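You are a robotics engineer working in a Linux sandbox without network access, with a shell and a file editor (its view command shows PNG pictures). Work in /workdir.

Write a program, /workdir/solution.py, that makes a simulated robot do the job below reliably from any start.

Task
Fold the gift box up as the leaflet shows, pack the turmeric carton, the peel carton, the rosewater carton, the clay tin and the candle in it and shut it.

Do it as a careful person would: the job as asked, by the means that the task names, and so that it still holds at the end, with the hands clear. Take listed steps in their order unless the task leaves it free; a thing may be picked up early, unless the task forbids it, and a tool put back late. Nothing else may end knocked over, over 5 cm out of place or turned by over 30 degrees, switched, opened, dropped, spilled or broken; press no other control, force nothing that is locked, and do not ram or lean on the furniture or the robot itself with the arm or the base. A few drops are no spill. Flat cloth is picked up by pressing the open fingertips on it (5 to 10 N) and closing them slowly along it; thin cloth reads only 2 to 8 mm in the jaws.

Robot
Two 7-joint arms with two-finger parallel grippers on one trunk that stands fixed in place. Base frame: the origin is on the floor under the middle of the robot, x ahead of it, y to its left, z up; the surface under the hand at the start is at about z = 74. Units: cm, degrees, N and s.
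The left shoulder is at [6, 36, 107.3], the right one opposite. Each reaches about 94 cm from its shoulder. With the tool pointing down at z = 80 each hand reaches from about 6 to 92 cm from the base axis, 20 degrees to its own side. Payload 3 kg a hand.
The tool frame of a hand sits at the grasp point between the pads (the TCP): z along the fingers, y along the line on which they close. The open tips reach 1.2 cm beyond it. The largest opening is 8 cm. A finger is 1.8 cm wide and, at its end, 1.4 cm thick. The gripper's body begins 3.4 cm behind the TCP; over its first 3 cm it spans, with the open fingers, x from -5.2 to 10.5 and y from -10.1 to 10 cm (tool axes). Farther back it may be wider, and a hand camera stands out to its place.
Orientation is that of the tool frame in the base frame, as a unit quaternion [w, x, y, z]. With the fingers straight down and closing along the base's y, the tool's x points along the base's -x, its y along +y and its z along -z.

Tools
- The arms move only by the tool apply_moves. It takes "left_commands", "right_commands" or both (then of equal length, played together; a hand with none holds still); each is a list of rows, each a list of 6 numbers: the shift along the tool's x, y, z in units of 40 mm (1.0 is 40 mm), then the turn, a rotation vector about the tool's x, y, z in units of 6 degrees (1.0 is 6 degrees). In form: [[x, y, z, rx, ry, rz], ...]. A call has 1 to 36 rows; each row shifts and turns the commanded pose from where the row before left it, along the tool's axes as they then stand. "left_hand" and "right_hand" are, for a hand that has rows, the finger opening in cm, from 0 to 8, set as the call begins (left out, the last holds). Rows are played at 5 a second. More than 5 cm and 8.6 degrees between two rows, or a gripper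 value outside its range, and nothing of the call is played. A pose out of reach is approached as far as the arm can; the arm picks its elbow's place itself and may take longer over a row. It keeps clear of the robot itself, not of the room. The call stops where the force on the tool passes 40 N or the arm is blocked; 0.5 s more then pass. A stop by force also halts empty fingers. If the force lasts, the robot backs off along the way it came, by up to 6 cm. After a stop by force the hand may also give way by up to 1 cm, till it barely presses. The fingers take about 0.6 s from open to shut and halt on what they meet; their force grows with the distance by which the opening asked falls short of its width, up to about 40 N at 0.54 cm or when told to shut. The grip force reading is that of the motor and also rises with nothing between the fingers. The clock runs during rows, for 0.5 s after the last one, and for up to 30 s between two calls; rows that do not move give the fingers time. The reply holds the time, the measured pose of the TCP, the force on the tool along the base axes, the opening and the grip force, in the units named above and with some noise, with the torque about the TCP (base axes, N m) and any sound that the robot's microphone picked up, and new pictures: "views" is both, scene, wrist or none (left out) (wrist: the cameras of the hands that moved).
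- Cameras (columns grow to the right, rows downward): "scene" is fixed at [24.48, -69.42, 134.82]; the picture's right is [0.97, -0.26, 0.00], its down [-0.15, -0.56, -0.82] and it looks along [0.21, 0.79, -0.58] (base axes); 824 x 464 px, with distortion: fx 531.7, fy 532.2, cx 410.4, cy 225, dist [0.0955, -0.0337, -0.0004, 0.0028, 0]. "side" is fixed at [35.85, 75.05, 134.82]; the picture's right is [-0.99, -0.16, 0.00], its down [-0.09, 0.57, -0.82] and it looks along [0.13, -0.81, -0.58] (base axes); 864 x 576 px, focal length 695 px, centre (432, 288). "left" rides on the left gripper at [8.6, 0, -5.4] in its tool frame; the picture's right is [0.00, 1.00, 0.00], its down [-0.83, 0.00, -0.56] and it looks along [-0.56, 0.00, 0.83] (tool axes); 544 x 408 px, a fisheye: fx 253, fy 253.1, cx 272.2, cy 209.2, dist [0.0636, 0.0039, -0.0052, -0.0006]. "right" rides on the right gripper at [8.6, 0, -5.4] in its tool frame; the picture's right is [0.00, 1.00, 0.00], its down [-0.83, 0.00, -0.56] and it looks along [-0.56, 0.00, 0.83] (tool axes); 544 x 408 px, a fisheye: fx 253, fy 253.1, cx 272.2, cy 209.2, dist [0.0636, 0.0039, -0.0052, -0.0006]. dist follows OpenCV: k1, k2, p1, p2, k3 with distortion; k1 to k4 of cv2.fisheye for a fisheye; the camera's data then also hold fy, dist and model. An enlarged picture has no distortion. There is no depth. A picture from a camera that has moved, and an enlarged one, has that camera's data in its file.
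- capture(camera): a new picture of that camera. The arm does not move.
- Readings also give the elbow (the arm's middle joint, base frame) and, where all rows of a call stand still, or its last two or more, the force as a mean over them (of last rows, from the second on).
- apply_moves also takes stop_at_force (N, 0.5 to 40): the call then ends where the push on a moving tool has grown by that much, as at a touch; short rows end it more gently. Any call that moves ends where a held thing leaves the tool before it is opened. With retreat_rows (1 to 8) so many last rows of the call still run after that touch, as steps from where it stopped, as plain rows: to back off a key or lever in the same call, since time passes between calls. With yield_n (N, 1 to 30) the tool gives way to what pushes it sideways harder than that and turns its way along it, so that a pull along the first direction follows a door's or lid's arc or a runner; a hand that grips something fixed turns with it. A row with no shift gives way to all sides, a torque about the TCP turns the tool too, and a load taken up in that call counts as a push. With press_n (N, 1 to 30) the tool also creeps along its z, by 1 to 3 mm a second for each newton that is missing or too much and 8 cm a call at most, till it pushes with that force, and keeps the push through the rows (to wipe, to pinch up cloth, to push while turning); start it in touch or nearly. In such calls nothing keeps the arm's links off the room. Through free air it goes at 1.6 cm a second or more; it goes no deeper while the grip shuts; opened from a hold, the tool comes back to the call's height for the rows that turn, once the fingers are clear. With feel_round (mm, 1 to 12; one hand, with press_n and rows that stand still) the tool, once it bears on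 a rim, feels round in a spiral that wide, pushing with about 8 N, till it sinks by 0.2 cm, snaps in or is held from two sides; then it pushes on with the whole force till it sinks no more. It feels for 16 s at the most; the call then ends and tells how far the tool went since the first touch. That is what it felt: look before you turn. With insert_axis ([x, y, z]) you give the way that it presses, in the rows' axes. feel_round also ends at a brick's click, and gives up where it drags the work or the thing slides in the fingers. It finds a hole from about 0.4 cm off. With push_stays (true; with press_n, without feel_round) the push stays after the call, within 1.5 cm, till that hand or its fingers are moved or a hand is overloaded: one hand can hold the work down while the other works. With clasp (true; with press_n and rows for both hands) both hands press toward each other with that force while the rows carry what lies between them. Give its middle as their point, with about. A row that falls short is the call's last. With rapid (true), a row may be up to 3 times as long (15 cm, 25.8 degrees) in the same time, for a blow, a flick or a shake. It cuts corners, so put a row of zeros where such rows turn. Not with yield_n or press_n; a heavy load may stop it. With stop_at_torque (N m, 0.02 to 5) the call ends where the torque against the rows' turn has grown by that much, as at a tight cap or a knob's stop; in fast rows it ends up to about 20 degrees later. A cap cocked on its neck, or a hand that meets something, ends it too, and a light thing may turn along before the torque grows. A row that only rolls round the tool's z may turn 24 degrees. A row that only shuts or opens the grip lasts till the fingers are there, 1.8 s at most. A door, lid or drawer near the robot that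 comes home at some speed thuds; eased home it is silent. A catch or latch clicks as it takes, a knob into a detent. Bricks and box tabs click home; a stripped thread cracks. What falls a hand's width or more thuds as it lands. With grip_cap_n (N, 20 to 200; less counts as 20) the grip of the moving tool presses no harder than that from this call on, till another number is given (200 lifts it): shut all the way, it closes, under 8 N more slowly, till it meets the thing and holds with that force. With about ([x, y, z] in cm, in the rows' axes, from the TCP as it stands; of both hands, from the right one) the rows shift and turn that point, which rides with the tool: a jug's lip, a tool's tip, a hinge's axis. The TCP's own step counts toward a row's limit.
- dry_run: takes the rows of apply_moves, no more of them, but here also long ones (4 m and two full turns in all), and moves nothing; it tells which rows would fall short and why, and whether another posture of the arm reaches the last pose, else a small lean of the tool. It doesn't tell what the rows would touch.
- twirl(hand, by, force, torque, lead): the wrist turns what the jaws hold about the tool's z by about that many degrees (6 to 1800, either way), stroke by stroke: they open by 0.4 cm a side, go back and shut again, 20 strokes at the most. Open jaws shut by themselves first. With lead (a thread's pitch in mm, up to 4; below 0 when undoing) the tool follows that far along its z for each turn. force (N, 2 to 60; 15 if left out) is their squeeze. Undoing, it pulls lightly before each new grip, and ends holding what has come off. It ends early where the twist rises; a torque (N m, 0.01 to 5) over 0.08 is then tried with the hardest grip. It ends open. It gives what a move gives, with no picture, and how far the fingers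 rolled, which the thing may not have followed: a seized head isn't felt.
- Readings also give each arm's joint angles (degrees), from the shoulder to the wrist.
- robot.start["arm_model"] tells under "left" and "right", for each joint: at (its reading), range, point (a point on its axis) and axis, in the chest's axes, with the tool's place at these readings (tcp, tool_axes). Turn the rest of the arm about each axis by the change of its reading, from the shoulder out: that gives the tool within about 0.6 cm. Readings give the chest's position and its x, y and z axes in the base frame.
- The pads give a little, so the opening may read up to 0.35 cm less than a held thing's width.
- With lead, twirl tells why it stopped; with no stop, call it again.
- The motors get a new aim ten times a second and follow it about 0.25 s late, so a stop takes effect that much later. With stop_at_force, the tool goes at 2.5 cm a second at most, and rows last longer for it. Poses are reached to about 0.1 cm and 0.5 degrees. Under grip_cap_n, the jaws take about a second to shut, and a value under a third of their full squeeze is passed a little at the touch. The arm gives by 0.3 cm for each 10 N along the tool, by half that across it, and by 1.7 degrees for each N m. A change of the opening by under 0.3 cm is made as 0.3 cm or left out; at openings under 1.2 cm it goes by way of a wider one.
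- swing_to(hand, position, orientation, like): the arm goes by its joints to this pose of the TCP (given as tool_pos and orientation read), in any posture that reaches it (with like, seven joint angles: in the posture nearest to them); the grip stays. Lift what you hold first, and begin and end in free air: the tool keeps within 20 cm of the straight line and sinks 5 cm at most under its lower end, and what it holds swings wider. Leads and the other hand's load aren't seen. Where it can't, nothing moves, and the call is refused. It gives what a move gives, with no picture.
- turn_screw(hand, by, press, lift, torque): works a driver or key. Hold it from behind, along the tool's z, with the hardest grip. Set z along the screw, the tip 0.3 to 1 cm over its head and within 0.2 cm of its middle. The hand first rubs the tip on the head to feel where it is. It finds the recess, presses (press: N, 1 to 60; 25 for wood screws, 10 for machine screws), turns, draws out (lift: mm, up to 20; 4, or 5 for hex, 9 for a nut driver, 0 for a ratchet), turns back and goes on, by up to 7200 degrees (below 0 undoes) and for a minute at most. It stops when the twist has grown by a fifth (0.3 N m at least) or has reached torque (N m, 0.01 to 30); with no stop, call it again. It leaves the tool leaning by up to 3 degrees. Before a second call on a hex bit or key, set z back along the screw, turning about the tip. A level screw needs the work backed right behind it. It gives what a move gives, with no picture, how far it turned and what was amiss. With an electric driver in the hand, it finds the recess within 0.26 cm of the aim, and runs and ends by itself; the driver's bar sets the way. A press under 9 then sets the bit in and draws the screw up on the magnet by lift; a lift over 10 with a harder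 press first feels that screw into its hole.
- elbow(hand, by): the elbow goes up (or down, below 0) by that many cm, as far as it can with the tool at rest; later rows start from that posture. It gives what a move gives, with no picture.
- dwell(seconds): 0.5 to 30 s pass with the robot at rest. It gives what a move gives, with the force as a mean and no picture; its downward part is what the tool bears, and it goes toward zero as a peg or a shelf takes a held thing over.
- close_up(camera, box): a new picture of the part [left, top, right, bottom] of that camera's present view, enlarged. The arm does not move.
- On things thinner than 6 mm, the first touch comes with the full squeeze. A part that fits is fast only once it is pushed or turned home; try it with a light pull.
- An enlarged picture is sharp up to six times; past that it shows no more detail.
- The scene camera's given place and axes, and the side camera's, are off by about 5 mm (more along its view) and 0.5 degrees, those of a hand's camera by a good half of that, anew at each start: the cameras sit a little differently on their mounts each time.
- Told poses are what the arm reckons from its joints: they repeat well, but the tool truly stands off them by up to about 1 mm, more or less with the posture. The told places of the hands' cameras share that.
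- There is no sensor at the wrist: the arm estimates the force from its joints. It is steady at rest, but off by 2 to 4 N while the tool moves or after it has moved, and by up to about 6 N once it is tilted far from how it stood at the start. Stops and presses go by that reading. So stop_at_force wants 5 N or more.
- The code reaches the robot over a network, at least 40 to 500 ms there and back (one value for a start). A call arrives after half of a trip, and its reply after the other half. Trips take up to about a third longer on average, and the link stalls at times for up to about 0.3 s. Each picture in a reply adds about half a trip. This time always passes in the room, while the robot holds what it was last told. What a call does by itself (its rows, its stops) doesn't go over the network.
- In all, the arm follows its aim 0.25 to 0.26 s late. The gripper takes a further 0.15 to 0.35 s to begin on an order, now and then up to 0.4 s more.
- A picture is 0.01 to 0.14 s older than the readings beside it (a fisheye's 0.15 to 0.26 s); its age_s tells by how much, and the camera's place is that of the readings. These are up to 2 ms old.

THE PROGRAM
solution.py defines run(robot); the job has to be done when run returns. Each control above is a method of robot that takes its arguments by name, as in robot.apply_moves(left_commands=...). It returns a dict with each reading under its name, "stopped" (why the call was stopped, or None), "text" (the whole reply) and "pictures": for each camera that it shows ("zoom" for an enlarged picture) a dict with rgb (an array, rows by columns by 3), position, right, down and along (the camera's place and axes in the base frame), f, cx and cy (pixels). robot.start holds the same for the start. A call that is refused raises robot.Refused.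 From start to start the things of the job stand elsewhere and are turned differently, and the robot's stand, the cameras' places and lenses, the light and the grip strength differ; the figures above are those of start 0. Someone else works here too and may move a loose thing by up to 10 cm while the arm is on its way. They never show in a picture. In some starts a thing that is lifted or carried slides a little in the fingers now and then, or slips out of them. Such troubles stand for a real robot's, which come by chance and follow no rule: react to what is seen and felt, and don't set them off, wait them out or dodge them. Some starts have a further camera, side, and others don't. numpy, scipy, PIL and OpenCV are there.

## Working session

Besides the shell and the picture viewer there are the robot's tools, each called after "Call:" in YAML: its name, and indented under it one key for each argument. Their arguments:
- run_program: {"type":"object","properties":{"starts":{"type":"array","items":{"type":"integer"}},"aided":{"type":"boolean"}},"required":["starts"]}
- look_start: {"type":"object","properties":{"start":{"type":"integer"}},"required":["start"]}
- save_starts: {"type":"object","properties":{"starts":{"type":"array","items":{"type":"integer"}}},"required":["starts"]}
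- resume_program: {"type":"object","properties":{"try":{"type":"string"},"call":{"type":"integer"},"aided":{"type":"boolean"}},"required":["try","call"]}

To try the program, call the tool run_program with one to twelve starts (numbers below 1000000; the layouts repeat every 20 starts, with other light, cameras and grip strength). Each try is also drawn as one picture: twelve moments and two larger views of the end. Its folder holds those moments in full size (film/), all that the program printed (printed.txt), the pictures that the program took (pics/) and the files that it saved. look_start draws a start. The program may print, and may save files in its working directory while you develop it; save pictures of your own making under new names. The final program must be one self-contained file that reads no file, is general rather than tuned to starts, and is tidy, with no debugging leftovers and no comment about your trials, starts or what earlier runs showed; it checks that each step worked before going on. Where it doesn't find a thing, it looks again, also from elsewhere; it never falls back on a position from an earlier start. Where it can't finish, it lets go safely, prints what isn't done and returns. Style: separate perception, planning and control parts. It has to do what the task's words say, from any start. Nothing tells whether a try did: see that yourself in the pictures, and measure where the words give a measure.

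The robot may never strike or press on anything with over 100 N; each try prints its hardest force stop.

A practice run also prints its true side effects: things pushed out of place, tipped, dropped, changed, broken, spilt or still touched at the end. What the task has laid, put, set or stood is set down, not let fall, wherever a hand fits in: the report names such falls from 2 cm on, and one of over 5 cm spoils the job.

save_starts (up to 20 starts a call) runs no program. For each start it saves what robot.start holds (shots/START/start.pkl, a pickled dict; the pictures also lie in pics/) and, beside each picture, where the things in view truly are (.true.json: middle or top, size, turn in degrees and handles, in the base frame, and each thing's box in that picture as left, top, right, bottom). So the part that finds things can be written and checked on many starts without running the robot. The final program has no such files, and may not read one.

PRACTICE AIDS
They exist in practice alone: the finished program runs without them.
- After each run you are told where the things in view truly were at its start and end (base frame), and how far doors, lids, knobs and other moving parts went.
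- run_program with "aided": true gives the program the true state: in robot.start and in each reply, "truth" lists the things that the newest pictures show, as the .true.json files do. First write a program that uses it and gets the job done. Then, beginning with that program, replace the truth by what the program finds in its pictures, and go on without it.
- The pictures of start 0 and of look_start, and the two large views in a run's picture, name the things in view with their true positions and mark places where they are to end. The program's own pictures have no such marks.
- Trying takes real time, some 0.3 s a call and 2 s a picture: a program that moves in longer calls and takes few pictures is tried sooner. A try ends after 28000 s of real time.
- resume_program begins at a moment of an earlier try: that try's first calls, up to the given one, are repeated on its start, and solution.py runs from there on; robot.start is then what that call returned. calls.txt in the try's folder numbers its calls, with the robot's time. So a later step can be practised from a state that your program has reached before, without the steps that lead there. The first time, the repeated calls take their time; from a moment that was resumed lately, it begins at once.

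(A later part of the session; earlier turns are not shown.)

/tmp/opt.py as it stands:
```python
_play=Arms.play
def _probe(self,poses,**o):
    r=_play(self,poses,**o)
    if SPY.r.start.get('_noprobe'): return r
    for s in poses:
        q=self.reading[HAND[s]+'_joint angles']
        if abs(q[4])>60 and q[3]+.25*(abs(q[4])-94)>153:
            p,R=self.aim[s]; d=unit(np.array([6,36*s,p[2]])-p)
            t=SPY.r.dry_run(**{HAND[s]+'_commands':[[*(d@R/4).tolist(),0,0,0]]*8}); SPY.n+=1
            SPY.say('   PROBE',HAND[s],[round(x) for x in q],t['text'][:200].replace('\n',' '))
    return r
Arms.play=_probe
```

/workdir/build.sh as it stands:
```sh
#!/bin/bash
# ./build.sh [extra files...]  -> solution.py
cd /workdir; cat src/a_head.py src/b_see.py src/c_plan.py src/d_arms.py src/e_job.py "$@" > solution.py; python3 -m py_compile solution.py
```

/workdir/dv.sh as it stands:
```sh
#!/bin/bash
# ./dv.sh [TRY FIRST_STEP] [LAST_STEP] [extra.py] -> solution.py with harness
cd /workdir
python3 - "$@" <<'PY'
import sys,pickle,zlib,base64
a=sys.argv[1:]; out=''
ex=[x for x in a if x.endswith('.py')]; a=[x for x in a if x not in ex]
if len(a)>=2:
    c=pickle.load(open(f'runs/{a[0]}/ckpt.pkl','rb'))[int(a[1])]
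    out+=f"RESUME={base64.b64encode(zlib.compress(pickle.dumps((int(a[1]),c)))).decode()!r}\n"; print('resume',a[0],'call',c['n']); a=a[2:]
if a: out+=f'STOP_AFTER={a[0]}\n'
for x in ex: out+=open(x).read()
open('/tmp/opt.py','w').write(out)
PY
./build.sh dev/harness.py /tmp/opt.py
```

```bash
cd /workdir && sed -n 1,300p src/e_job.py
```

```text
class Job:
    """The steps of the task. Each looks at its result and raises Failed if it didn't work."""

    def __init__(self, robot):
        self.robot = robot
        self.arms, self.eyes = Arms(robot), Eyes(robot)
        self.packed = set()

    # ---- getting about and looking

    def travel(self, goals, openings=(), lowest=9, rest=1):
        """Bring hands to poses by way of free air."""
        arms, obstacles, paths = self.arms, self.eyes.obstacles(self.arms.load), {}
        for s, goal in goals.items():
            boxes = hand_boxes(max(arms.opening(s), dict(openings).get(s, 0)))
            if arms.load:
                boxes = np.vstack([boxes, [-3.1, 3.1, -3.1, 3.1, 0, 1.2 + GRIP_HEIGHT]])
            paths[s] = route(s, arms.aim[s], goal, boxes, obstacles, lowest)
        arms.move_both(paths, openings, step=2.5 if arms.load else 4.2, twist=8.3, rest=rest)
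        for s, goal in goals.items():
            if np.linalg.norm(arms.give(s)) > 0.15:
                arms.aim[s] = arms.pose(s)
                arms.move(s, [goal], rest=2)
                if np.linalg.norm(arms.give(s)) > 0.3:
                    raise Failed(f"the {HAND[s]} hand did not reach its place")

    def reach(self, s, goal, opening=None, **options):
        self.travel({s: goal}, {} if opening is None else {s: opening}, **options)

    def views_from(self, goals):
        self.travel(goals, dict.fromkeys(goals, 8), rest=2)
        return [self.eyes.view(s) for s in goals]

    def spread_elbows(self):
        for s in HAND:
            self.arms.swivel(s, ELBOWS_OUT)

    def look_at_box(self, shapes=({},), u=4):
        """Lift both hands and measure the box, from other places if need be."""
        rounds = [{s: box_viewpoint(self.eyes.box, s, u) for s in HAND}]
        rounds += [{s: viewpoint(s, x, s * y, 32) for s in HAND} for x, y in ((45, 20), (52, 16))]
        for goals in rounds:
            try:
                views = self.views_from(goals)
                self.eyes.follow_box(views, shapes)
                self.eyes.follow_things(views)
                return
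            except Failed:
                self.let_go()
        raise Failed("the box was not found again")

    def check_box_stayed(self, s):
        if not self.eyes.box_stayed(self.eyes.view(s)):
            raise Failed("the box has been moved")

    def let_go(self):
        """Open the fingers a little and draw both hands back from whatever they touch."""
        arms = self.arms
        for s in HAND:
            pose = arms.pose(s)
            if pose[0][2] > TABLE_Z + 20:
                continue
            blocked = arms.move(s, [pose] * 4 + [backed_off(pose, 5)], arms.opening(s) + 1.5, step=1, feeling=True)
            if blocked and "body" in blocked:
                arms.move(s, [shifted(arms.aim[s], 6 * U - 3 * s * V + 2 * UP)], step=1, feeling=True)

    def persist(self, action, done, look, what, tries=4):
        """Repeat an action and look at its result until that is as wanted."""
        reason = "it did not take"
        for _ in range(tries):
            if done():
                return
            try:
                action()
            except Failed as failure:
                reason = str(failure)
                self.let_go()
            look()
        if not done():
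            raise Failed(f"{what}: {reason}")

    # ---- getting ready

    def survey(self):
        """Find the blank, the things and the bare table, and calibrate the cameras on the blank."""
        eyes, views = self.eyes, []
        rounds = [[(45, 26, 30, 90), (36, 20, 22, 10), (54, 20, 22, 170), (43, 14, 25, 90)],
                  [(40, 32, 26, 20), (56, 32, 26, 120)], [(45, 22, 38, 90)]]
        for places in rounds:
            for x, y, height, heading in places:
                views += self.views_from({s: viewpoint(s, x, s * y, height, heading) for s in HAND})
            if not eyes.find_blank(views):
                missing = ["flat blank"]
                continue
            missing = [thing.name for thing in THINGS if not eyes.find_thing(views, thing)]
            if not missing:
                eyes.map_table(views)
                return
        raise Failed("not found: " + ", ".join(missing))

    def make_room(self, margin):
        """Set aside each thing that lies where the box or the hands will be."""
        eyes = self.eyes
        distance = Eyes.distances(work_area(eyes.blank, eyes.box))
        for thing in THINGS:
            def out_of_the_way():
                return distance[Eyes.distances(thing_corners(thing, eyes.things[thing])) == 0].min() > margin

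            self.persist(lambda: self.set_aside(thing), out_of_the_way, lambda: self.search(thing),
                         f"setting the {thing.name} aside", 7)

    def place_blank(self):
        """Slide the flat blank to where the hands reach all round it."""
        arms, eyes = self.arms, self.eyes

        def in_place():
            shift, twist = eyes.box.offset(FOLDING_PLACE)
            return shift < 1.0 and twist < 2.5

        def slide():
            self.spread_elbows()
            paths = drag_paths(blank_way(eyes.box, FOLDING_PLACE, 50, 1.3))  # the card lags behind the fingers
            self.travel({s: drag_standby(s, paths[s][0]) for s in HAND}, dict.fromkeys(HAND, 0))
            self.travel({s: shifted(paths[s][0], 3 * UP) for s in HAND}, lowest=5, rest=2)
            self.check_box_stayed(1)
            arms.move_both({s: [shifted(paths[s][0], UP), paths[s][0]] for s in HAND}, step=0.5, rest=1)
            arms.move_both(paths, step=0.5)
            arms.move_both({s: [shifted(paths[s][-1], 2 * UP)] for s in HAND}, step=0.7)
            eyes.expect(blank_way(eyes.box, FOLDING_PLACE, 50)[-1])
            self.travel({s: drag_standby(s, paths[s][-1]) for s in HAND}, lowest=5)

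        def look():
            self.look_at_box()
            self.make_room(0)

        self.make_room(1)
        self.persist(slide, in_place, look, "placing the blank", 10)

    def clear_hand(self, s):
        pose = viewpoint(s, 44, s * 27, 23, tilt=10)
        if np.linalg.norm(self.arms.aim[s][0] - pose[0]) > 1:
            self.reach(s, pose)

    # ---- handling the things

    def search(self, thing):
        """Find a thing again: from the hand that is next to it, from above its last place, then all over the table."""
        last = self.eyes.things[thing]
        s = min(HAND, key=lambda side: np.linalg.norm(self.arms.aim[side][0] - last.origin))
        if self.eyes.find_thing([self.eyes.view(s)], thing):
            return
        s = side_of(last)
        self.clear_hand(-s)
        self.arms.swivel(s, 0)
        rounds = [{s: viewpoint(s, np.clip(last.x, 40, 58), last.y + s * 3, 22)}]
        rounds += [{side: viewpoint(side, x, side * y, 28) for side in HAND} for x, y in ((45, 15), (41, 30), (56, 28))]
        for goals in rounds:
            if self.eyes.find_thing(self.views_from(goals), thing):
                return
        raise Failed(f"the {thing.name} was not found again")

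    def pick(self, s, thing, parking):
        """Grip a thing after a close look at it; returns the width held."""
        arms, eyes = self.arms, self.eyes
        place = eyes.things[thing]
        self.clear_hand(-s)
        arms.swivel(s, 0)
        grip, width, _ = best_grip(s, thing, place, eyes.obstacles(thing), parking)
        self.reach(s, shifted(grip, 4 * UP), 8, rest=2)
        found, seen = eyes.find_thing([eyes.view(s)], thing), eyes.things[thing]
        twist = 0 if thing.round else wrap(seen.heading - place.heading, 180)
        if not found or place.offset(seen)[0] > 1.5 or abs(twist) > 20:
            raise Failed(f"the {thing.name} has been moved")
        grip = shifted(turned(grip, place.origin, UP, twist), seen.origin - place.origin)
        arms.move(s, [shifted(grip, 2 * UP)], width + 1.4, step=0.8, rest=1)
        arms.move(s, [grip], step=0.5, stop_at_force=7)
        if abs(arms.grip(s, 20) - width) > 0.55:
            raise Failed(f"the {thing.name} was not between the fingers")
        return width

    @contextlib.contextmanager
    def holding(self, s, thing, parking=False):
        """Lift a thing for the time of a block, and put it back where it lay if the block fails."""
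        arms, eyes = self.arms, self.eyes
        width = self.pick(s, thing, parking)
        origin = arms.aim[s]
        arms.load = thing
        try:
            arms.move(s, [shifted(origin, 2.6 * UP)], step=1)
            yield origin
        except Failed:
            if arms.load and abs(arms.grip(s, 20) - width) < 0.55:
                self.set_down(s, origin, leeway=np.inf)
            elif arms.load:
                eyes.things[thing] = Frame(*arms.aim[s][0][:2], 0)
            raise
        finally:
            arms.load = None

    def set_down(self, s, grip, leeway=0.7):
        """Carry the held thing to a pose of the hand and lower it till it stands; then let go of it."""
        arms = self.arms
        width = arms.opening(s)
        self.reach(s, shifted(grip, max(2.6, 6.2 * self.eyes.in_box(grip[0])) * UP), lowest=4.4)
        stop = arms.move(s, [shifted(grip, -0.15 * UP)], step=0.4, rest=1, feeling=True, stop_at_force=6)
        pose = arms.aim[s]
        if pose[0][2] > grip[0][2] + leeway or arms.opening(s) < width - 0.55 or SLIPPED in (stop or ""):
            raise Failed(f"the {arms.load.name} did not come down in its place")
        arms.load = None
        arms.move(s, [pose] * 4 + [shifted(pose, 2.5 * UP), shifted(pose, 6.5 * UP)], width + 0.6, step=1.3)
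        arms.move(s, [shifted(pose, 9 * UP)], 8, rest=2)

    def set_aside(self, thing):
        """One attempt to take a thing to a roomy spot outside the work area."""
        eyes = self.eyes
        place = eyes.things[thing]
        s = side_of(place)
        target = parking_place(eyes, thing, best_grip(s, thing, place, eyes.obstacles(thing), True)[0])
        with self.holding(s, thing, parking=True) as grip:
            self.set_down(s, shifted(grip, target.origin - eyes.things[thing].origin))
        eyes.things[thing] = target

    def put_in(self, thing):
        """One attempt to take a thing to its slot; it stays low till the box has been seen to be in place."""
        eyes = self.eyes
        place = eyes.things[thing]
        s = side_of(place)
        awkward = best_grip(s, thing, place, eyes.obstacles(thing))[2] < 0.1
        if not eyes.in_box(place.origin) and (awkward or shoulder_distance(place.x, place.y) < CRAMPED):
            self.set_aside(thing)
            return
        self.packed.discard(thing)
        with self.holding(s, thing):
            if abs(eyes.box.local(place.origin)[1]) > 20:
                beside = eyes.box.world((-1, s * 19, 4.7)), slot_grip(s, slot_of(eyes.box, thing))[1]
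                self.reach(s, beside, lowest=4.4)
            view = eyes.view(-s)
            if not eyes.box_stayed(view):
                eyes.follow_box([view])
            self.set_down(s, slot_grip(s, slot_of(eyes.box, thing)))
        eyes.things[thing] = slot_of(eyes.box, thing)
        self.packed.add(thing)

    # ---- folding

    def hold_down(self, s, pose_at, opening, depth):
        """Press the card on the table with a hand, once a look has shown it still in place."""
        self.reach(s, pose_at(-2.5), opening, rest=2)
        self.check_box_stayed(s)
        self.arms.move(s, [pose_at(0), pose_at(depth)], step=0.5, rest=1)

    def lift_edge(self, s, flap):
        """Work a flat panel's edge up from the table in strokes of the pad."""
        arms = self.arms
        self.reach(s, flap.pad(flap.width + 0.5, 2), Flap.OPENING)
        for top in (16, 28, 54):
            arms.move(s, flap.approach(), step=0.6, rest=1)
            arms.move(s, flap.stroke(top))
            arms.move(s, flap.release(top))

    def push_over(self, s, flap, angle, top, seconds):
        """Push a panel that stands at an angle over to top, and hold it there for its crease to set."""
        arms = self.arms
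        if angle < 60:
            self.reach(s, flap.knuckle(flap.width + 0.9, 2.5), 0, lowest=5)
            arms.move(s, [flap.knuckle(flap.width + 0.7, 0.6)] + flap.scoop(), step=0.6)
        else:
            self.reach(s, flap.knuckle(flap.width * cos(min(angle, 85)) + 1.5, flap.width - 1.2), 0)
        arms.move(s, [flap.pushed_to(a) for a in np.linspace(80, top, math.ceil((top - 80) / 6) + 1)], step=0.6)
        if seconds:
            arms.wait(seconds)
        arms.move(s, [flap.pushed_to(a) for a in np.arange(top, 80, -14)] + [flap.knuckle(2.2, 5.5)], step=1.2)

    def fold_flap(self, s, crease, u, v, width, hold_v, top, least):
        """Fold a side or a wing up, bending it far past the upright so that it springs back to there."""
        eyes = self.eyes

        def fold():
            nonlocal top
            box, angle = eyes.box, eyes.state[crease]
            flap = Flap(box, s, u, v, width)
            self.spread_elbows()
            self.hold_down(-s, lambda depth: finger_press(box, -s, u - 0.8, -s * hold_v, depth), 8, 1.0)
            if angle < 18:
                self.lift_edge(s, flap)
            elif angle > 60:
                top = min(top + 10, 178)
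            self.push_over(s, flap, angle, top, 6)
            eyes.state[crease] = 90

        def look():
            ears = [panel[0] for panel in PANELS if panel[1] == crease]  # the table bends them back
            self.look_at_box([{crease: angle, **dict.fromkeys(ears, -25 if angle > 80 else 0)}
                              for angle in (91, 70, 45, 22, 0)], 0.5 * u + 2)

        self.persist(fold, lambda: eyes.state[crease] > least, look, f"folding the {crease}")

    def fold_sides(self):
```

```bash
cd /workdir && sed -n 300,600p src/e_job.py; cat dev/harness.py
```

```text
    def fold_sides(self):
        for s in HAND:
            self.fold_flap(s, f"{HAND[s]} side", 0, HALF_V, SIDE_HEIGHT, 4.2, 155, 84)

    def fold_ear(self, s, end):
        arms, box = self.arms, self.eyes.box
        crease = f"{HAND[s]} {'front' if end < 0 else 'back'} ear"
        first = self.eyes.state[crease]
        self.reach(s, ear_pose(box, s, end, first, 88, 6.2), 5)
        arms.move(s, [ear_pose(box, s, end, first, 88)], step=1.3)
        angles = [first] * 2 + list(np.linspace(first, 152, math.ceil((152 - first) / 8.3) + 1))
        arms.move(s, [ear_pose(box, s, end, angle) for angle in angles], 0.6, twist=8.5)
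        arms.wait(4)
        arms.move(s, [ear_pose(box, s, end, angle) for angle in np.linspace(144, 89, 8)], twist=8.5)
        held = arms.grip(s, 20) > 0.15
        arms.move(s, [ear_pose(box, s, end, 89, 90)], twist=3)
        arms.move(s, [ear_pose(box, s, end, 89, 90)] * 4 + [ear_pose(box, s, end, 89, 90, 7)], 2.5, step=1.5)
        if not held:
            raise Failed(f"the {crease} was not between the fingers")
        self.eyes.state[crease] = 89

    def fold_ears(self):
        eyes = self.eyes
        for s in HAND:
            ears = {1: f"{HAND[s]} back ear", -1: f"{HAND[s]} front ear"}

            def fold():
                self.spread_elbows()
                self.hold_down(-s, lambda depth: fist_press(eyes.box, -s, 22, -s * 9.3, depth), 0, 0.6)
                for end, crease in ears.items():
                    if eyes.state[crease] < 70:
                        self.fold_ear(s, end)

            def look():
                self.look_at_box([{f"{HAND[s]} side": 90, ears[1]: back, ears[-1]: front}
                                  for back, front in ((89, 89), (89, -20), (-20, 89), (-20, -20))])

            self.persist(fold, lambda: all(eyes.state[crease] > 70 for crease in ears.values()), look,
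                         f"folding the {HAND[s]} ears")

    def take_left_side(self):
        arms, box, side = self.arms, self.eyes.box, np.clip(self.eyes.state["left side"], 75, 92)
        self.reach(1, side_grip(box, 1, side, 6.8), 4, rest=2)
        self.check_box_stayed(1)
        arms.move(1, [side_grip(box, 1, side, 2.4)], step=1.4)
        arms.move(1, [side_grip(box, 1, side, 2.4)] + [side_grip(box, 1, 89, 2.4)] * 3, 1.2)
        if arms.grip(1) < 0.15:
            raise Failed("the left side was not between the fingers")
        arms.move(1, [side_grip(box, 1, 89, 1.9)], step=0.3)

    def raise_front_wall(self):
        """The left hand tips the box, so that the right one gets under the wall's edge and lifts it."""
        arms, box = self.arms, self.eyes.box
        wall, angle = FrontWall(box, -1), self.eyes.state["front wall"]
        self.spread_elbows()
        self.take_left_side()
        held = arms.aim[1]

        def tipped(deg):
            return turned(held, box.world((HALF_U, 0, 0)), box.R @ V, deg)

        arms.move(1, [tipped(max(0, 8 - 0.4 * angle))], twist=2)
        self.reach(-1, wall.pad(-11.8, 2.5), 8)
        arms.move(-1, [wall.pad(-11.3, 0.7), wall.pad(-9.7, 0.7)], step=0.5)
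        arms.move_both({-1: [wall.lift(14), wall.lift(17)], 1: [tipped(2), held]}, step=0.3, twist=1.5)
        arms.move(-1, [wall.lift(a) for a in range(20, 91, 5)], step=0.7)
        arms.move(-1, [wall.lift(a) for a in range(80, 49, -10)] + [wall.pad(-10, 7), wall.pad(-10, 11)], step=1.5)
        self.eyes.state["front wall"] = 45
        self.release(1)

    def roll_front_wall(self):
        """The left hand holds a side while the right one rolls the wall over the ears and locks its tabs."""
        arms, state = self.arms, self.eyes.state
        wall = FrontWall(self.eyes.box, -1)
        angle, bend = state["front wall"], min(state["wall top"] + state["inner wall"], 90)
        self.spread_elbows()
        self.take_left_side()
        self.reach(-1, wall.roll(angle, bend, 1.8), wall.OPENING)
        arms.move(-1, [wall.roll(a, bend) for a in np.linspace(angle, 90, 9)], step=0.7)
        arms.move(-1, [wall.roll(90, b) for b in np.linspace(bend, 90, 10)], step=0.4)
        arms.move(-1, [wall.push(4.2, 4.6)], step=0.3)
        arms.move(-1, [wall.push(4.1, 4.6, 3)] * 5, 3, step=0.3)
        self.release(1)
        self.clear_hand(1)
        arms.move(-1, [wall.clamp(3, 3, 8), wall.clamp(1.9, 3)], step=0.3, twist=2)
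        self.lock_front_wall(wall)

    def lock_front_wall(self, wall):
        """Squeeze the inner wall against the outer one till its tabs are in their slots, and press them home."""
        arms, clicks = self.arms, self.arms.clicks
        for height in (0.8, 0.65, 0.9, 0.65):
            arms.move(-1, [wall.clamp(1.9, 2.8)] * 4 + [wall.clamp(height, 2.8)], 2.8, step=0.4)
            arms.move(-1, [wall.clamp(height + 0.25, 1.0)] * 6, 0, step=0.3, grip_cap_n=200)
            if arms.opening(-1) < 1.1:
                break
        if not 0.7 < arms.opening(-1) < 1.1:
            self.release(-1, 5)
            raise Failed("the tabs did not go into their slots")
        self.release(-1)
        for depth in (0.45, 0.7):
            arms.move(-1, [wall.top(1)] * 5 + [wall.top(0.3)], 0, step=1)
            arms.move(-1, [wall.top(-depth)], step=0.25, rest=3)
            if arms.clicks >= clicks + 2:
                break
        arms.move(-1, [wall.top(2)], step=0.7)

    def release(self, s, wider=2.5):
        """Let go of a wall and draw the fingers off it."""
        pose = self.arms.pose(s)
        self.arms.move(s, [pose] * 4 + [backed_off(pose, 5.5)], self.arms.opening(s) + wider, step=1.6)

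    def fold_front(self):
        eyes = self.eyes

        def look(*shapes):
            self.look_at_box([dict(zip(("front wall", "wall top", "inner wall"), shape)) for shape in shapes], 0)

        self.persist(self.raise_front_wall, lambda: eyes.state["front wall"] > 25,
                     lambda: look((45, 0, 0), (20, 0, 0), (0, 0, 0), (30, 25, 0)), "raising the front wall")
        self.persist(self.roll_front_wall, lambda: eyes.state["front wall"] > 80,
                     lambda: look((90, 82, 98), (50, 45, 45), (50, 45, 0), (45, 0, 0)), "locking the front wall")

    def take_front_wall(self, s, height):
        box = self.eyes.box
        self.reach(s, front_grip(box, s, 7), 4, rest=2)
        self.check_box_stayed(s)
        self.arms.move(s, [front_grip(box, s, height)], step=1.5)
        if not 0.7 < self.arms.grip(s) < 1.3:
            raise Failed("the front wall was not between the fingers")

    def move_tray(self, goal):
        """Slide the box to a frame by its front wall."""
        arms, eyes = self.arms, self.eyes

        def in_place():
            shift, twist = eyes.box.offset(goal)
            return shift < 1.2 and twist < 3

        def slide():
            self.spread_elbows()
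            self.take_front_wall(-1, 2.7)
            there = front_grip(goal, -1, 2.7)
            arms.move(-1, [shifted(arms.aim[-1], 0.2 * UP), shifted(there, 0.2 * UP), there], step=1, twist=3)
            eyes.expect(goal)
            self.release(-1)

        self.persist(slide, in_place, lambda: self.look_at_box(u=9), "moving the box")

    def fold_wings(self):
        for s in HAND:
            self.fold_flap(s, f"{HAND[s]} wing", 21.3, WING_V, WING_WIDTH, 5, 165, 89)

    def raise_back_wall(self):
        """Stand the back wall up by the flap's edge, then bend the flap while lowering the lid again."""
        arms, box = self.arms, self.eyes.box
        lid, back = Lid(box, 1, 3), self.eyes.state["back wall"]
        self.spread_elbows()
        self.take_front_wall(-1, 2)
        held = arms.aim[-1]

        def tipped(deg):
            return turned(held, box.world((-7.55, 0, 0)), box.R @ V, -deg)

        if back < 15:
            self.reach(1, lid.rear_pad((31, 2.5), 16), 8)
            arms.move(1, [lid.rear_pad((31, 0.5), 16)], step=0.6)
            arms.move(-1, [tipped(4.6)], twist=1.5)
            arms.move(1, [lid.rear_pad((29.35, 0.5), 16)], step=0.5)
            arms.move_both({1: [lid.lift_by_flap(5, 3), lid.lift_by_flap(7, 4)], -1: [tipped(2.3), held]}, step=0.5)
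            back = 10
        else:
            self.reach(1, shifted(lid.lift_by_flap(back, self.eyes.state["lid"]), box.R @ U * 1.5), 8)
        arms.move(1, [lid.lift_by_flap(b, min(12, b / 2)) for b in np.linspace(back, 90, 21)], step=1.7)
        arms.move(1, [lid.flap_grip(90, 12, 0, 8)], twist=4)
        for opening in (6, 4, 2):
            arms.move(1, [lid.flap_grip(90, 12, 0, opening)], opening, step=1.2)
        arms.move(1, [lid.flap_grip(90, 12, 0)] * 3, 0.6)
        if arms.grip(1, 20) < 0.15:
            raise Failed("the flap was not between the fingers")
        arms.move(1, [lid.flap_grip(b, 15, np.interp(b, [10, 90], [101, 0])) for b in range(86, 9, -4)], rest=10)
        arms.move(1, [lid.flap_grip(b, 15, flap) for b, flap in np.linspace((10, 101), (33, 58), 8)])
        self.eyes.state.update({"back wall": 38, "lid": 3, "flap": 56})
        self.release(1)
        self.release(-1)

    def fold_back(self):
        eyes = self.eyes

        def look():
            self.look_at_box([{"back wall": back, "lid": lid, "flap": flap}
                              for back, lid, flap in ((38, 3, 56), (40, 3, 0), (20, 0, 0), (0, 0, 0))], 9)

        self.persist(self.raise_back_wall, lambda: eyes.state["back wall"] > 20 and eyes.state["flap"] > 35, look,
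                     "folding the back wall and the flap")

    # ---- packing and shutting

    def pack(self, thing):
        eyes = self.eyes

        def in_slot():
            shift, twist = eyes.things[thing].offset(slot_of(eyes.box, thing))
            return thing in self.packed and shift < 0.5 and (thing.round or abs(wrap(twist, 180)) < 8)

        self.persist(lambda: self.put_in(thing), in_slot, lambda: self.search(thing), f"packing the {thing.name}", 9)

    def check_contents(self):
        """See that the packed box stands ready to be shut, and that nothing is missing from it."""
        self.look_at_box(u=9)
        for thing in THINGS:
            if not self.eyes.in_box(self.eyes.things[thing].origin):
                self.pack(thing)
        self.move_tray(CLOSING_PLACE)

    def shut_lid(self):
        """The left hand braces the tray; the right one swings the lid over and tucks the flap in."""
        arms, box, state = self.arms, self.eyes.box, self.eyes.state
        lid, back, bend, flap = Lid(box, -1, -2.8), state["back wall"], state["lid"], state["flap"]
        self.spread_elbows()
        self.hold_down(1, lambda depth: brace_pose(box, 1, depth), 8, 1.05)
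        first = lid.swing(back - 2, bend + 1)
        self.reach(-1, shifted(first, box.R @ U * 1.5), 8)
        swing = [(b, max(bend, 10)) for b in np.arange(back - 2, 88, 4)] + [(90, l) for l in np.arange(max(bend, 12), 65, 4)]
        arms.move(-1, [first] + [lid.swing(*angles) for angles in swing], step=1.5)
        arms.move(-1, [lid.tuck(89, 156, flap - 2)], step=0.5)
        tuck = [(86, 156, f) for f in np.arange(flap + 2, 81, 4)] + [
            (85, 156, 85), (85, 156, 90), (85, 157, 95), (85, 158, 101),
            (86, 160, 101), (86, 162, 100), (86, 164, 97), (86, 166, 94), (86, 167.5, 92)]
        arms.move(-1, [lid.tuck(*angles) for angles in tuck], step=0.3)
        arms.move(-1, [lid.on_lid(87, 82, 7.6, 5)] + [lid.on_lid(88, l, 7.6, 7) for l in (84, 87, 90)], step=0.3, rest=1)
        arms.move(-1, [shifted(arms.aim[-1], 2 * UP)], step=0.4)
        arms.move(-1, [shifted(arms.aim[-1], 7 * UP)], step=1.5)
        state.update({"back wall": 88, "lid": 92, "flap": 88})

    def shut(self):
        eyes = self.eyes

        def is_shut():
            back, lid, flap = (eyes.state[crease] for crease in ("back wall", "lid", "flap"))
            return back > 80 and back + lid > 174 and flap > 75

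        def look():
            self.look_at_box([{"back wall": back, "lid": lid, "flap": flap}
                              for back, lid, flap in ((88, 92, 88), (80, 75, 70), (55, 45, 58), (45, 25, 58), (38, 3, 56))])

        self.persist(self.shut_lid, is_shut, look, "shutting the lid")

    def withdraw(self):
        self.travel({s: viewpoint(s, 48, s * 26, 28) for s in HAND})
        for s in HAND:
            self.arms.swivel(s, 0)

    def steps(self):
        """The whole job in order, as pairs of a description and a function."""
        return [
            ("find the blank and the things", self.survey),
            ("lay the blank ready", self.place_blank),
            ("fold the sides up", self.fold_sides),
            ("fold the ears in", self.fold_ears),
            ("roll and lock the front wall", self.fold_front),
            ("draw the box nearer", lambda: self.move_tray(LID_PLACE)),
            ("fold the wings", self.fold_wings),
            ("fold the back wall and the flap", self.fold_back),
            ("set the box ready for packing", lambda: self.move_tray(CLOSING_PLACE)),
            *[(f"pack the {thing.name}", lambda thing=thing: self.pack(thing)) for thing in THINGS],
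            ("check the packed box", self.check_contents),
            ("shut the lid", self.shut),
            ("take the hands away", self.withdraw),
        ]


def run(robot):
    job = Job(robot)
    steps = job.steps()
    for number, (_, step) in enumerate(steps):
        try:
            step()
        except (Failed, robot.Refused) as failure:
            job.let_go()
            print(f"Stopped: {failure}. Not done: " + "; ".join(what for what, _ in steps[number:]))
            return
    print("The box is folded, packed and shut.")


# ---------------------------------------------------------------- development harness
import pickle as _pk, sys as _sys, base64 as _b64, time as _time, traceback as _tb, zlib as _zl
RESUME=None; STOP_AFTER=99
_SKIP=('play','move','move_both','reach','persist','run','<lambda>','travel','call','_where','fold','look','slide','views_from','grip','wait','wrapped')
def _where():
    f=_sys._getframe(); out=[]
    while f:
        n=f.f_code.co_name
        if f.f_globals is globals() and n not in _SKIP: out.append(n+(':%d'%f.f_lineno if not out else ''))
        f=f.f_back
    return '<'.join(out[:2])
_AB=lambda n:''.join(w[0] for w in n.replace('gift box ','').replace('lid wing','wing').replace('lid flap','flap').split()) if n not in('gift box lid','lid') else 'lid'
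_f=lambda a,n=1:'('+' '.join(f'{x:.{n}f}' for x in a)+')'
class Spy:
    def __init__(s,robot):
        s.r=robot; s.Refused=robot.Refused; s.start=robot.start; s.n=0; s.T={}; s.seen={}; s.calls=[]; s.pics=[]; s.out=open('log.txt','w'); s.job=None; s.note(robot.start)
    def say(s,*a): print(*a,file=s.out); s.out.flush()
    def note(s,r):
        for t in r.get('truth') or []: s.T[t['name']]=t
    def box(s):
        b=s.T.get('gift box')
        return Frame(*b['centre'][:2],b['yaw']+90) if b else (s.job.eyes.box if s.job.eyes.state else BASE)
    def changes(s):
        out=''
        for n,t in s.T.items():
            if 'now' in t: v=(t['now'],); tol=.9
            elif 'centre' in t and 'yaw' in t: v=(*t['centre'],t['yaw']/5,t['tilt']/5); tol=.15
            else: continue
            o=s.seen.get(n)
            if o is None or max(abs(a-b) for a,b in zip(v,o))>tol:
                s.seen[n]=v
                if o is not None or len(v)==1 and abs(v[0])>1:
                    out+=f' {_AB(n)}={v[0]:.0f}' if len(v)==1 else f" {n.split()[0 if n!='gift box' else 1]}{_f(v[:3])}y{wrap(t['yaw']+(90 if n=='gift box' else 0)):.0f}t{t['tilt']}"
        return out
    def __getattr__(s,name):
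        def call(**k):
            w=_where(); r=getattr(s.r,name)(**k); s.n+=1; s.note(r)
            s.calls.append((s.n,name,w,k,{a:b for a,b in r.items() if a!='pictures'}))
            if name=='capture':
                p=dict(r['pictures'][k['camera']]); p['rgb']=cv2.imencode('.png',p['rgb'])[1].tobytes()
                s.pics.append((s.n,w,k['camera'],p,dict(s.T),dict(s.job.eyes.state or {}),{h:m.copy() for h,m in s.job.eyes.fitter.mounts.items()}))
                c=s.changes()
                if c: s.say(f'[{s.n}] capture |{c}')
                return r
            B=s.box(); line=f"[{s.n} {r['time_s']:.0f}s] {w}"
            for side,h in HAND.items():
                if h+'_commands' in k or k.get('hand')==h or name=='dwell':
                    p=np.array(r[h+'_tool_pos']); q=r[h+'_orientation']; R=Rotation.from_quat([*q[1:],q[0]]).as_matrix()
                    line+=f" {h[0].upper()} t{_f(B.local(p+R[:,2]*1.2),2)} e{_f((p-s.job.arms.aim[side][0])@B.R,2)} F{_f(np.array(r[h+'_wrist_force'])@B.R,0)} o{r[h+'_opening']}"
            snd=[l for l in r['text'].split('\n') if l.strip() and not l.startswith(('time_s','left_','right_','chest','left joints','right joints','pictures','truth'))]
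            s.say(line,'|'+s.changes(),*snd)
            return r
        return call
def _spy_on(cls,name,after):
    old=getattr(cls,name)
    def wrapped(self,*a,**k):
        t=_time.process_time()
        try: r=old(self,*a,**k)
        except Failed as e: SPY.say('   FAILED in',name,e); raise
        after(self,r,_time.process_time()-t,*a,**k); return r
    setattr(cls,name,wrapped)
def _state(eyes,r,t,views,*a,**k):
    if not eyes.state: return SPY.say('   SEE nothing')
    B=SPY.box(); T={_AB(n):x['now'] for n,x in SPY.T.items() if 'now' in x}
    SPY.say(f"   SEE {t:.1f}s box{_f((eyes.box.x,eyes.box.y,eyes.box.heading))} err{_f(B.local(eyes.box.origin)[:2],2)}{wrap(eyes.box.heading-B.heading):.1f} misfit {eyes.blank.misfit(views,eyes.state):.4f}",
        *[f'{_AB(n)}={eyes.state[n]:.0f}/{T.get(_AB(n),np.nan):.0f}' for n in Blank.CREASES if abs(eyes.state[n])>2 or abs(T.get(_AB(n),0))>2])
def _thing(eyes,r,t,views,thing):
    x=SPY.T.get(thing.name); p=eyes.things.get(thing)
    SPY.say('   THING',thing.name,r,*([_f((p.x,p.y,p.heading))] if r else []),*([f"err{_f(p.origin[:2]-x['centre'][:2],2)}{wrap(p.heading-x['yaw'],180):.0f}"] if r and x else []))
_spy_on(Eyes,'follow_box',_state); _spy_on(Eyes,'find_blank',_state); _spy_on(Eyes,'find_thing',_thing)
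_ft=Eyes.follow_things
def _ft2(e,v):
    old=dict(e.things); t=_time.process_time(); _ft(e,v)
    for k in old:
        if old[k] is not e.things[k]: SPY.say('   NOTICED',k.name,_f(old[k].origin[:2]),_f(e.things[k].origin[:2]),SPY.T.get(k.name,{}).get('centre'),round(_time.process_time()-t,1))
Eyes.follow_things=_ft2
_spy_on(Eyes,'box_stayed',lambda e,r,t,v:SPY.say(f'   STAYED {r} {t:.1f}s misfit {e.blank.misfit([v],e.state):.4f}'))
_letgo=Job.let_go
def _lg(self):
    SPY.say('   LETGO',repr(_sys.exc_info()[1])); print(f'  [{SPY.n}] let go:',_sys.exc_info()[1]); _letgo(self)
Job.let_go=_lg
_steps=Job.steps; CKPT={}
def _pack(job):
    e=job.eyes
    return dict(n=SPY.n,state=e.state and dict(e.state),things={t.name:(p.x,p.y,p.heading,p.origin[2]) for t,p in e.things.items()},mounts={h:m.tolist() for h,m in e.fitter.mounts.items()},bare=e.bare.tolist(),stand=e.stand.tolist(),
                packed=[t.name for t in job.packed],aim={s:(p.tolist(),R.tolist()) for s,(p,R) in job.arms.aim.items()},T=SPY.T.copy())
def _unpack(job,c):
    e=job.eyes; by={t.name:t for t in THINGS}; SPY.n=c['n']; SPY.T={**c['T'],**SPY.T}
    e.state=c['state']; e.things={by[n]:Frame(*p) for n,p in c['things'].items()}; e.fitter.mounts={h:np.array(m) for h,m in c['mounts'].items()}
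    e.bare=np.array(c['bare']); e.stand=np.array(c['stand']).reshape(-1,3); job.packed={by[n] for n in c['packed']}; job.arms.aim={s:(np.array(p),np.array(R)) for s,(p,R) in c['aim'].items()}
def _dev_steps(job):
    SPY.job=job; steps=_steps(job); first=0
    if RESUME: first,c=_pk.loads(_zl.decompress(_b64.b64decode(RESUME))); _unpack(job,c)
    def wrap_step(k,what,f):
        def wrapped():
            CKPT[k]=_pack(job); SPY.say(f'== {k} {what} (after call {SPY.n})'); f()
        return what,wrapped
    return [wrap_step(k,*st) for k,st in enumerate(steps) if first<=k<=STOP_AFTER]
Job.steps=_dev_steps
_run=run
def run(robot):
    global SPY
    SPY=Spy(robot)
    try: _run(SPY)
    except Exception: print(_tb.format_exc()[-900:])
    finally:
        CKPT[max(CKPT)+1]=_pack(SPY.job)
        print('calls',SPY.n,'time',SPY.calls[-1][4].get('time_s'))
        _pk.dump(CKPT,open('ckpt.pkl','wb')); _pk.dump(SPY.calls,open('calls.pkl','wb')); _pk.dump(SPY.pics,open('pics.pkl','wb'))
```

```bash
cd /workdir && ./dv.sh
```

```text
(no output)
```

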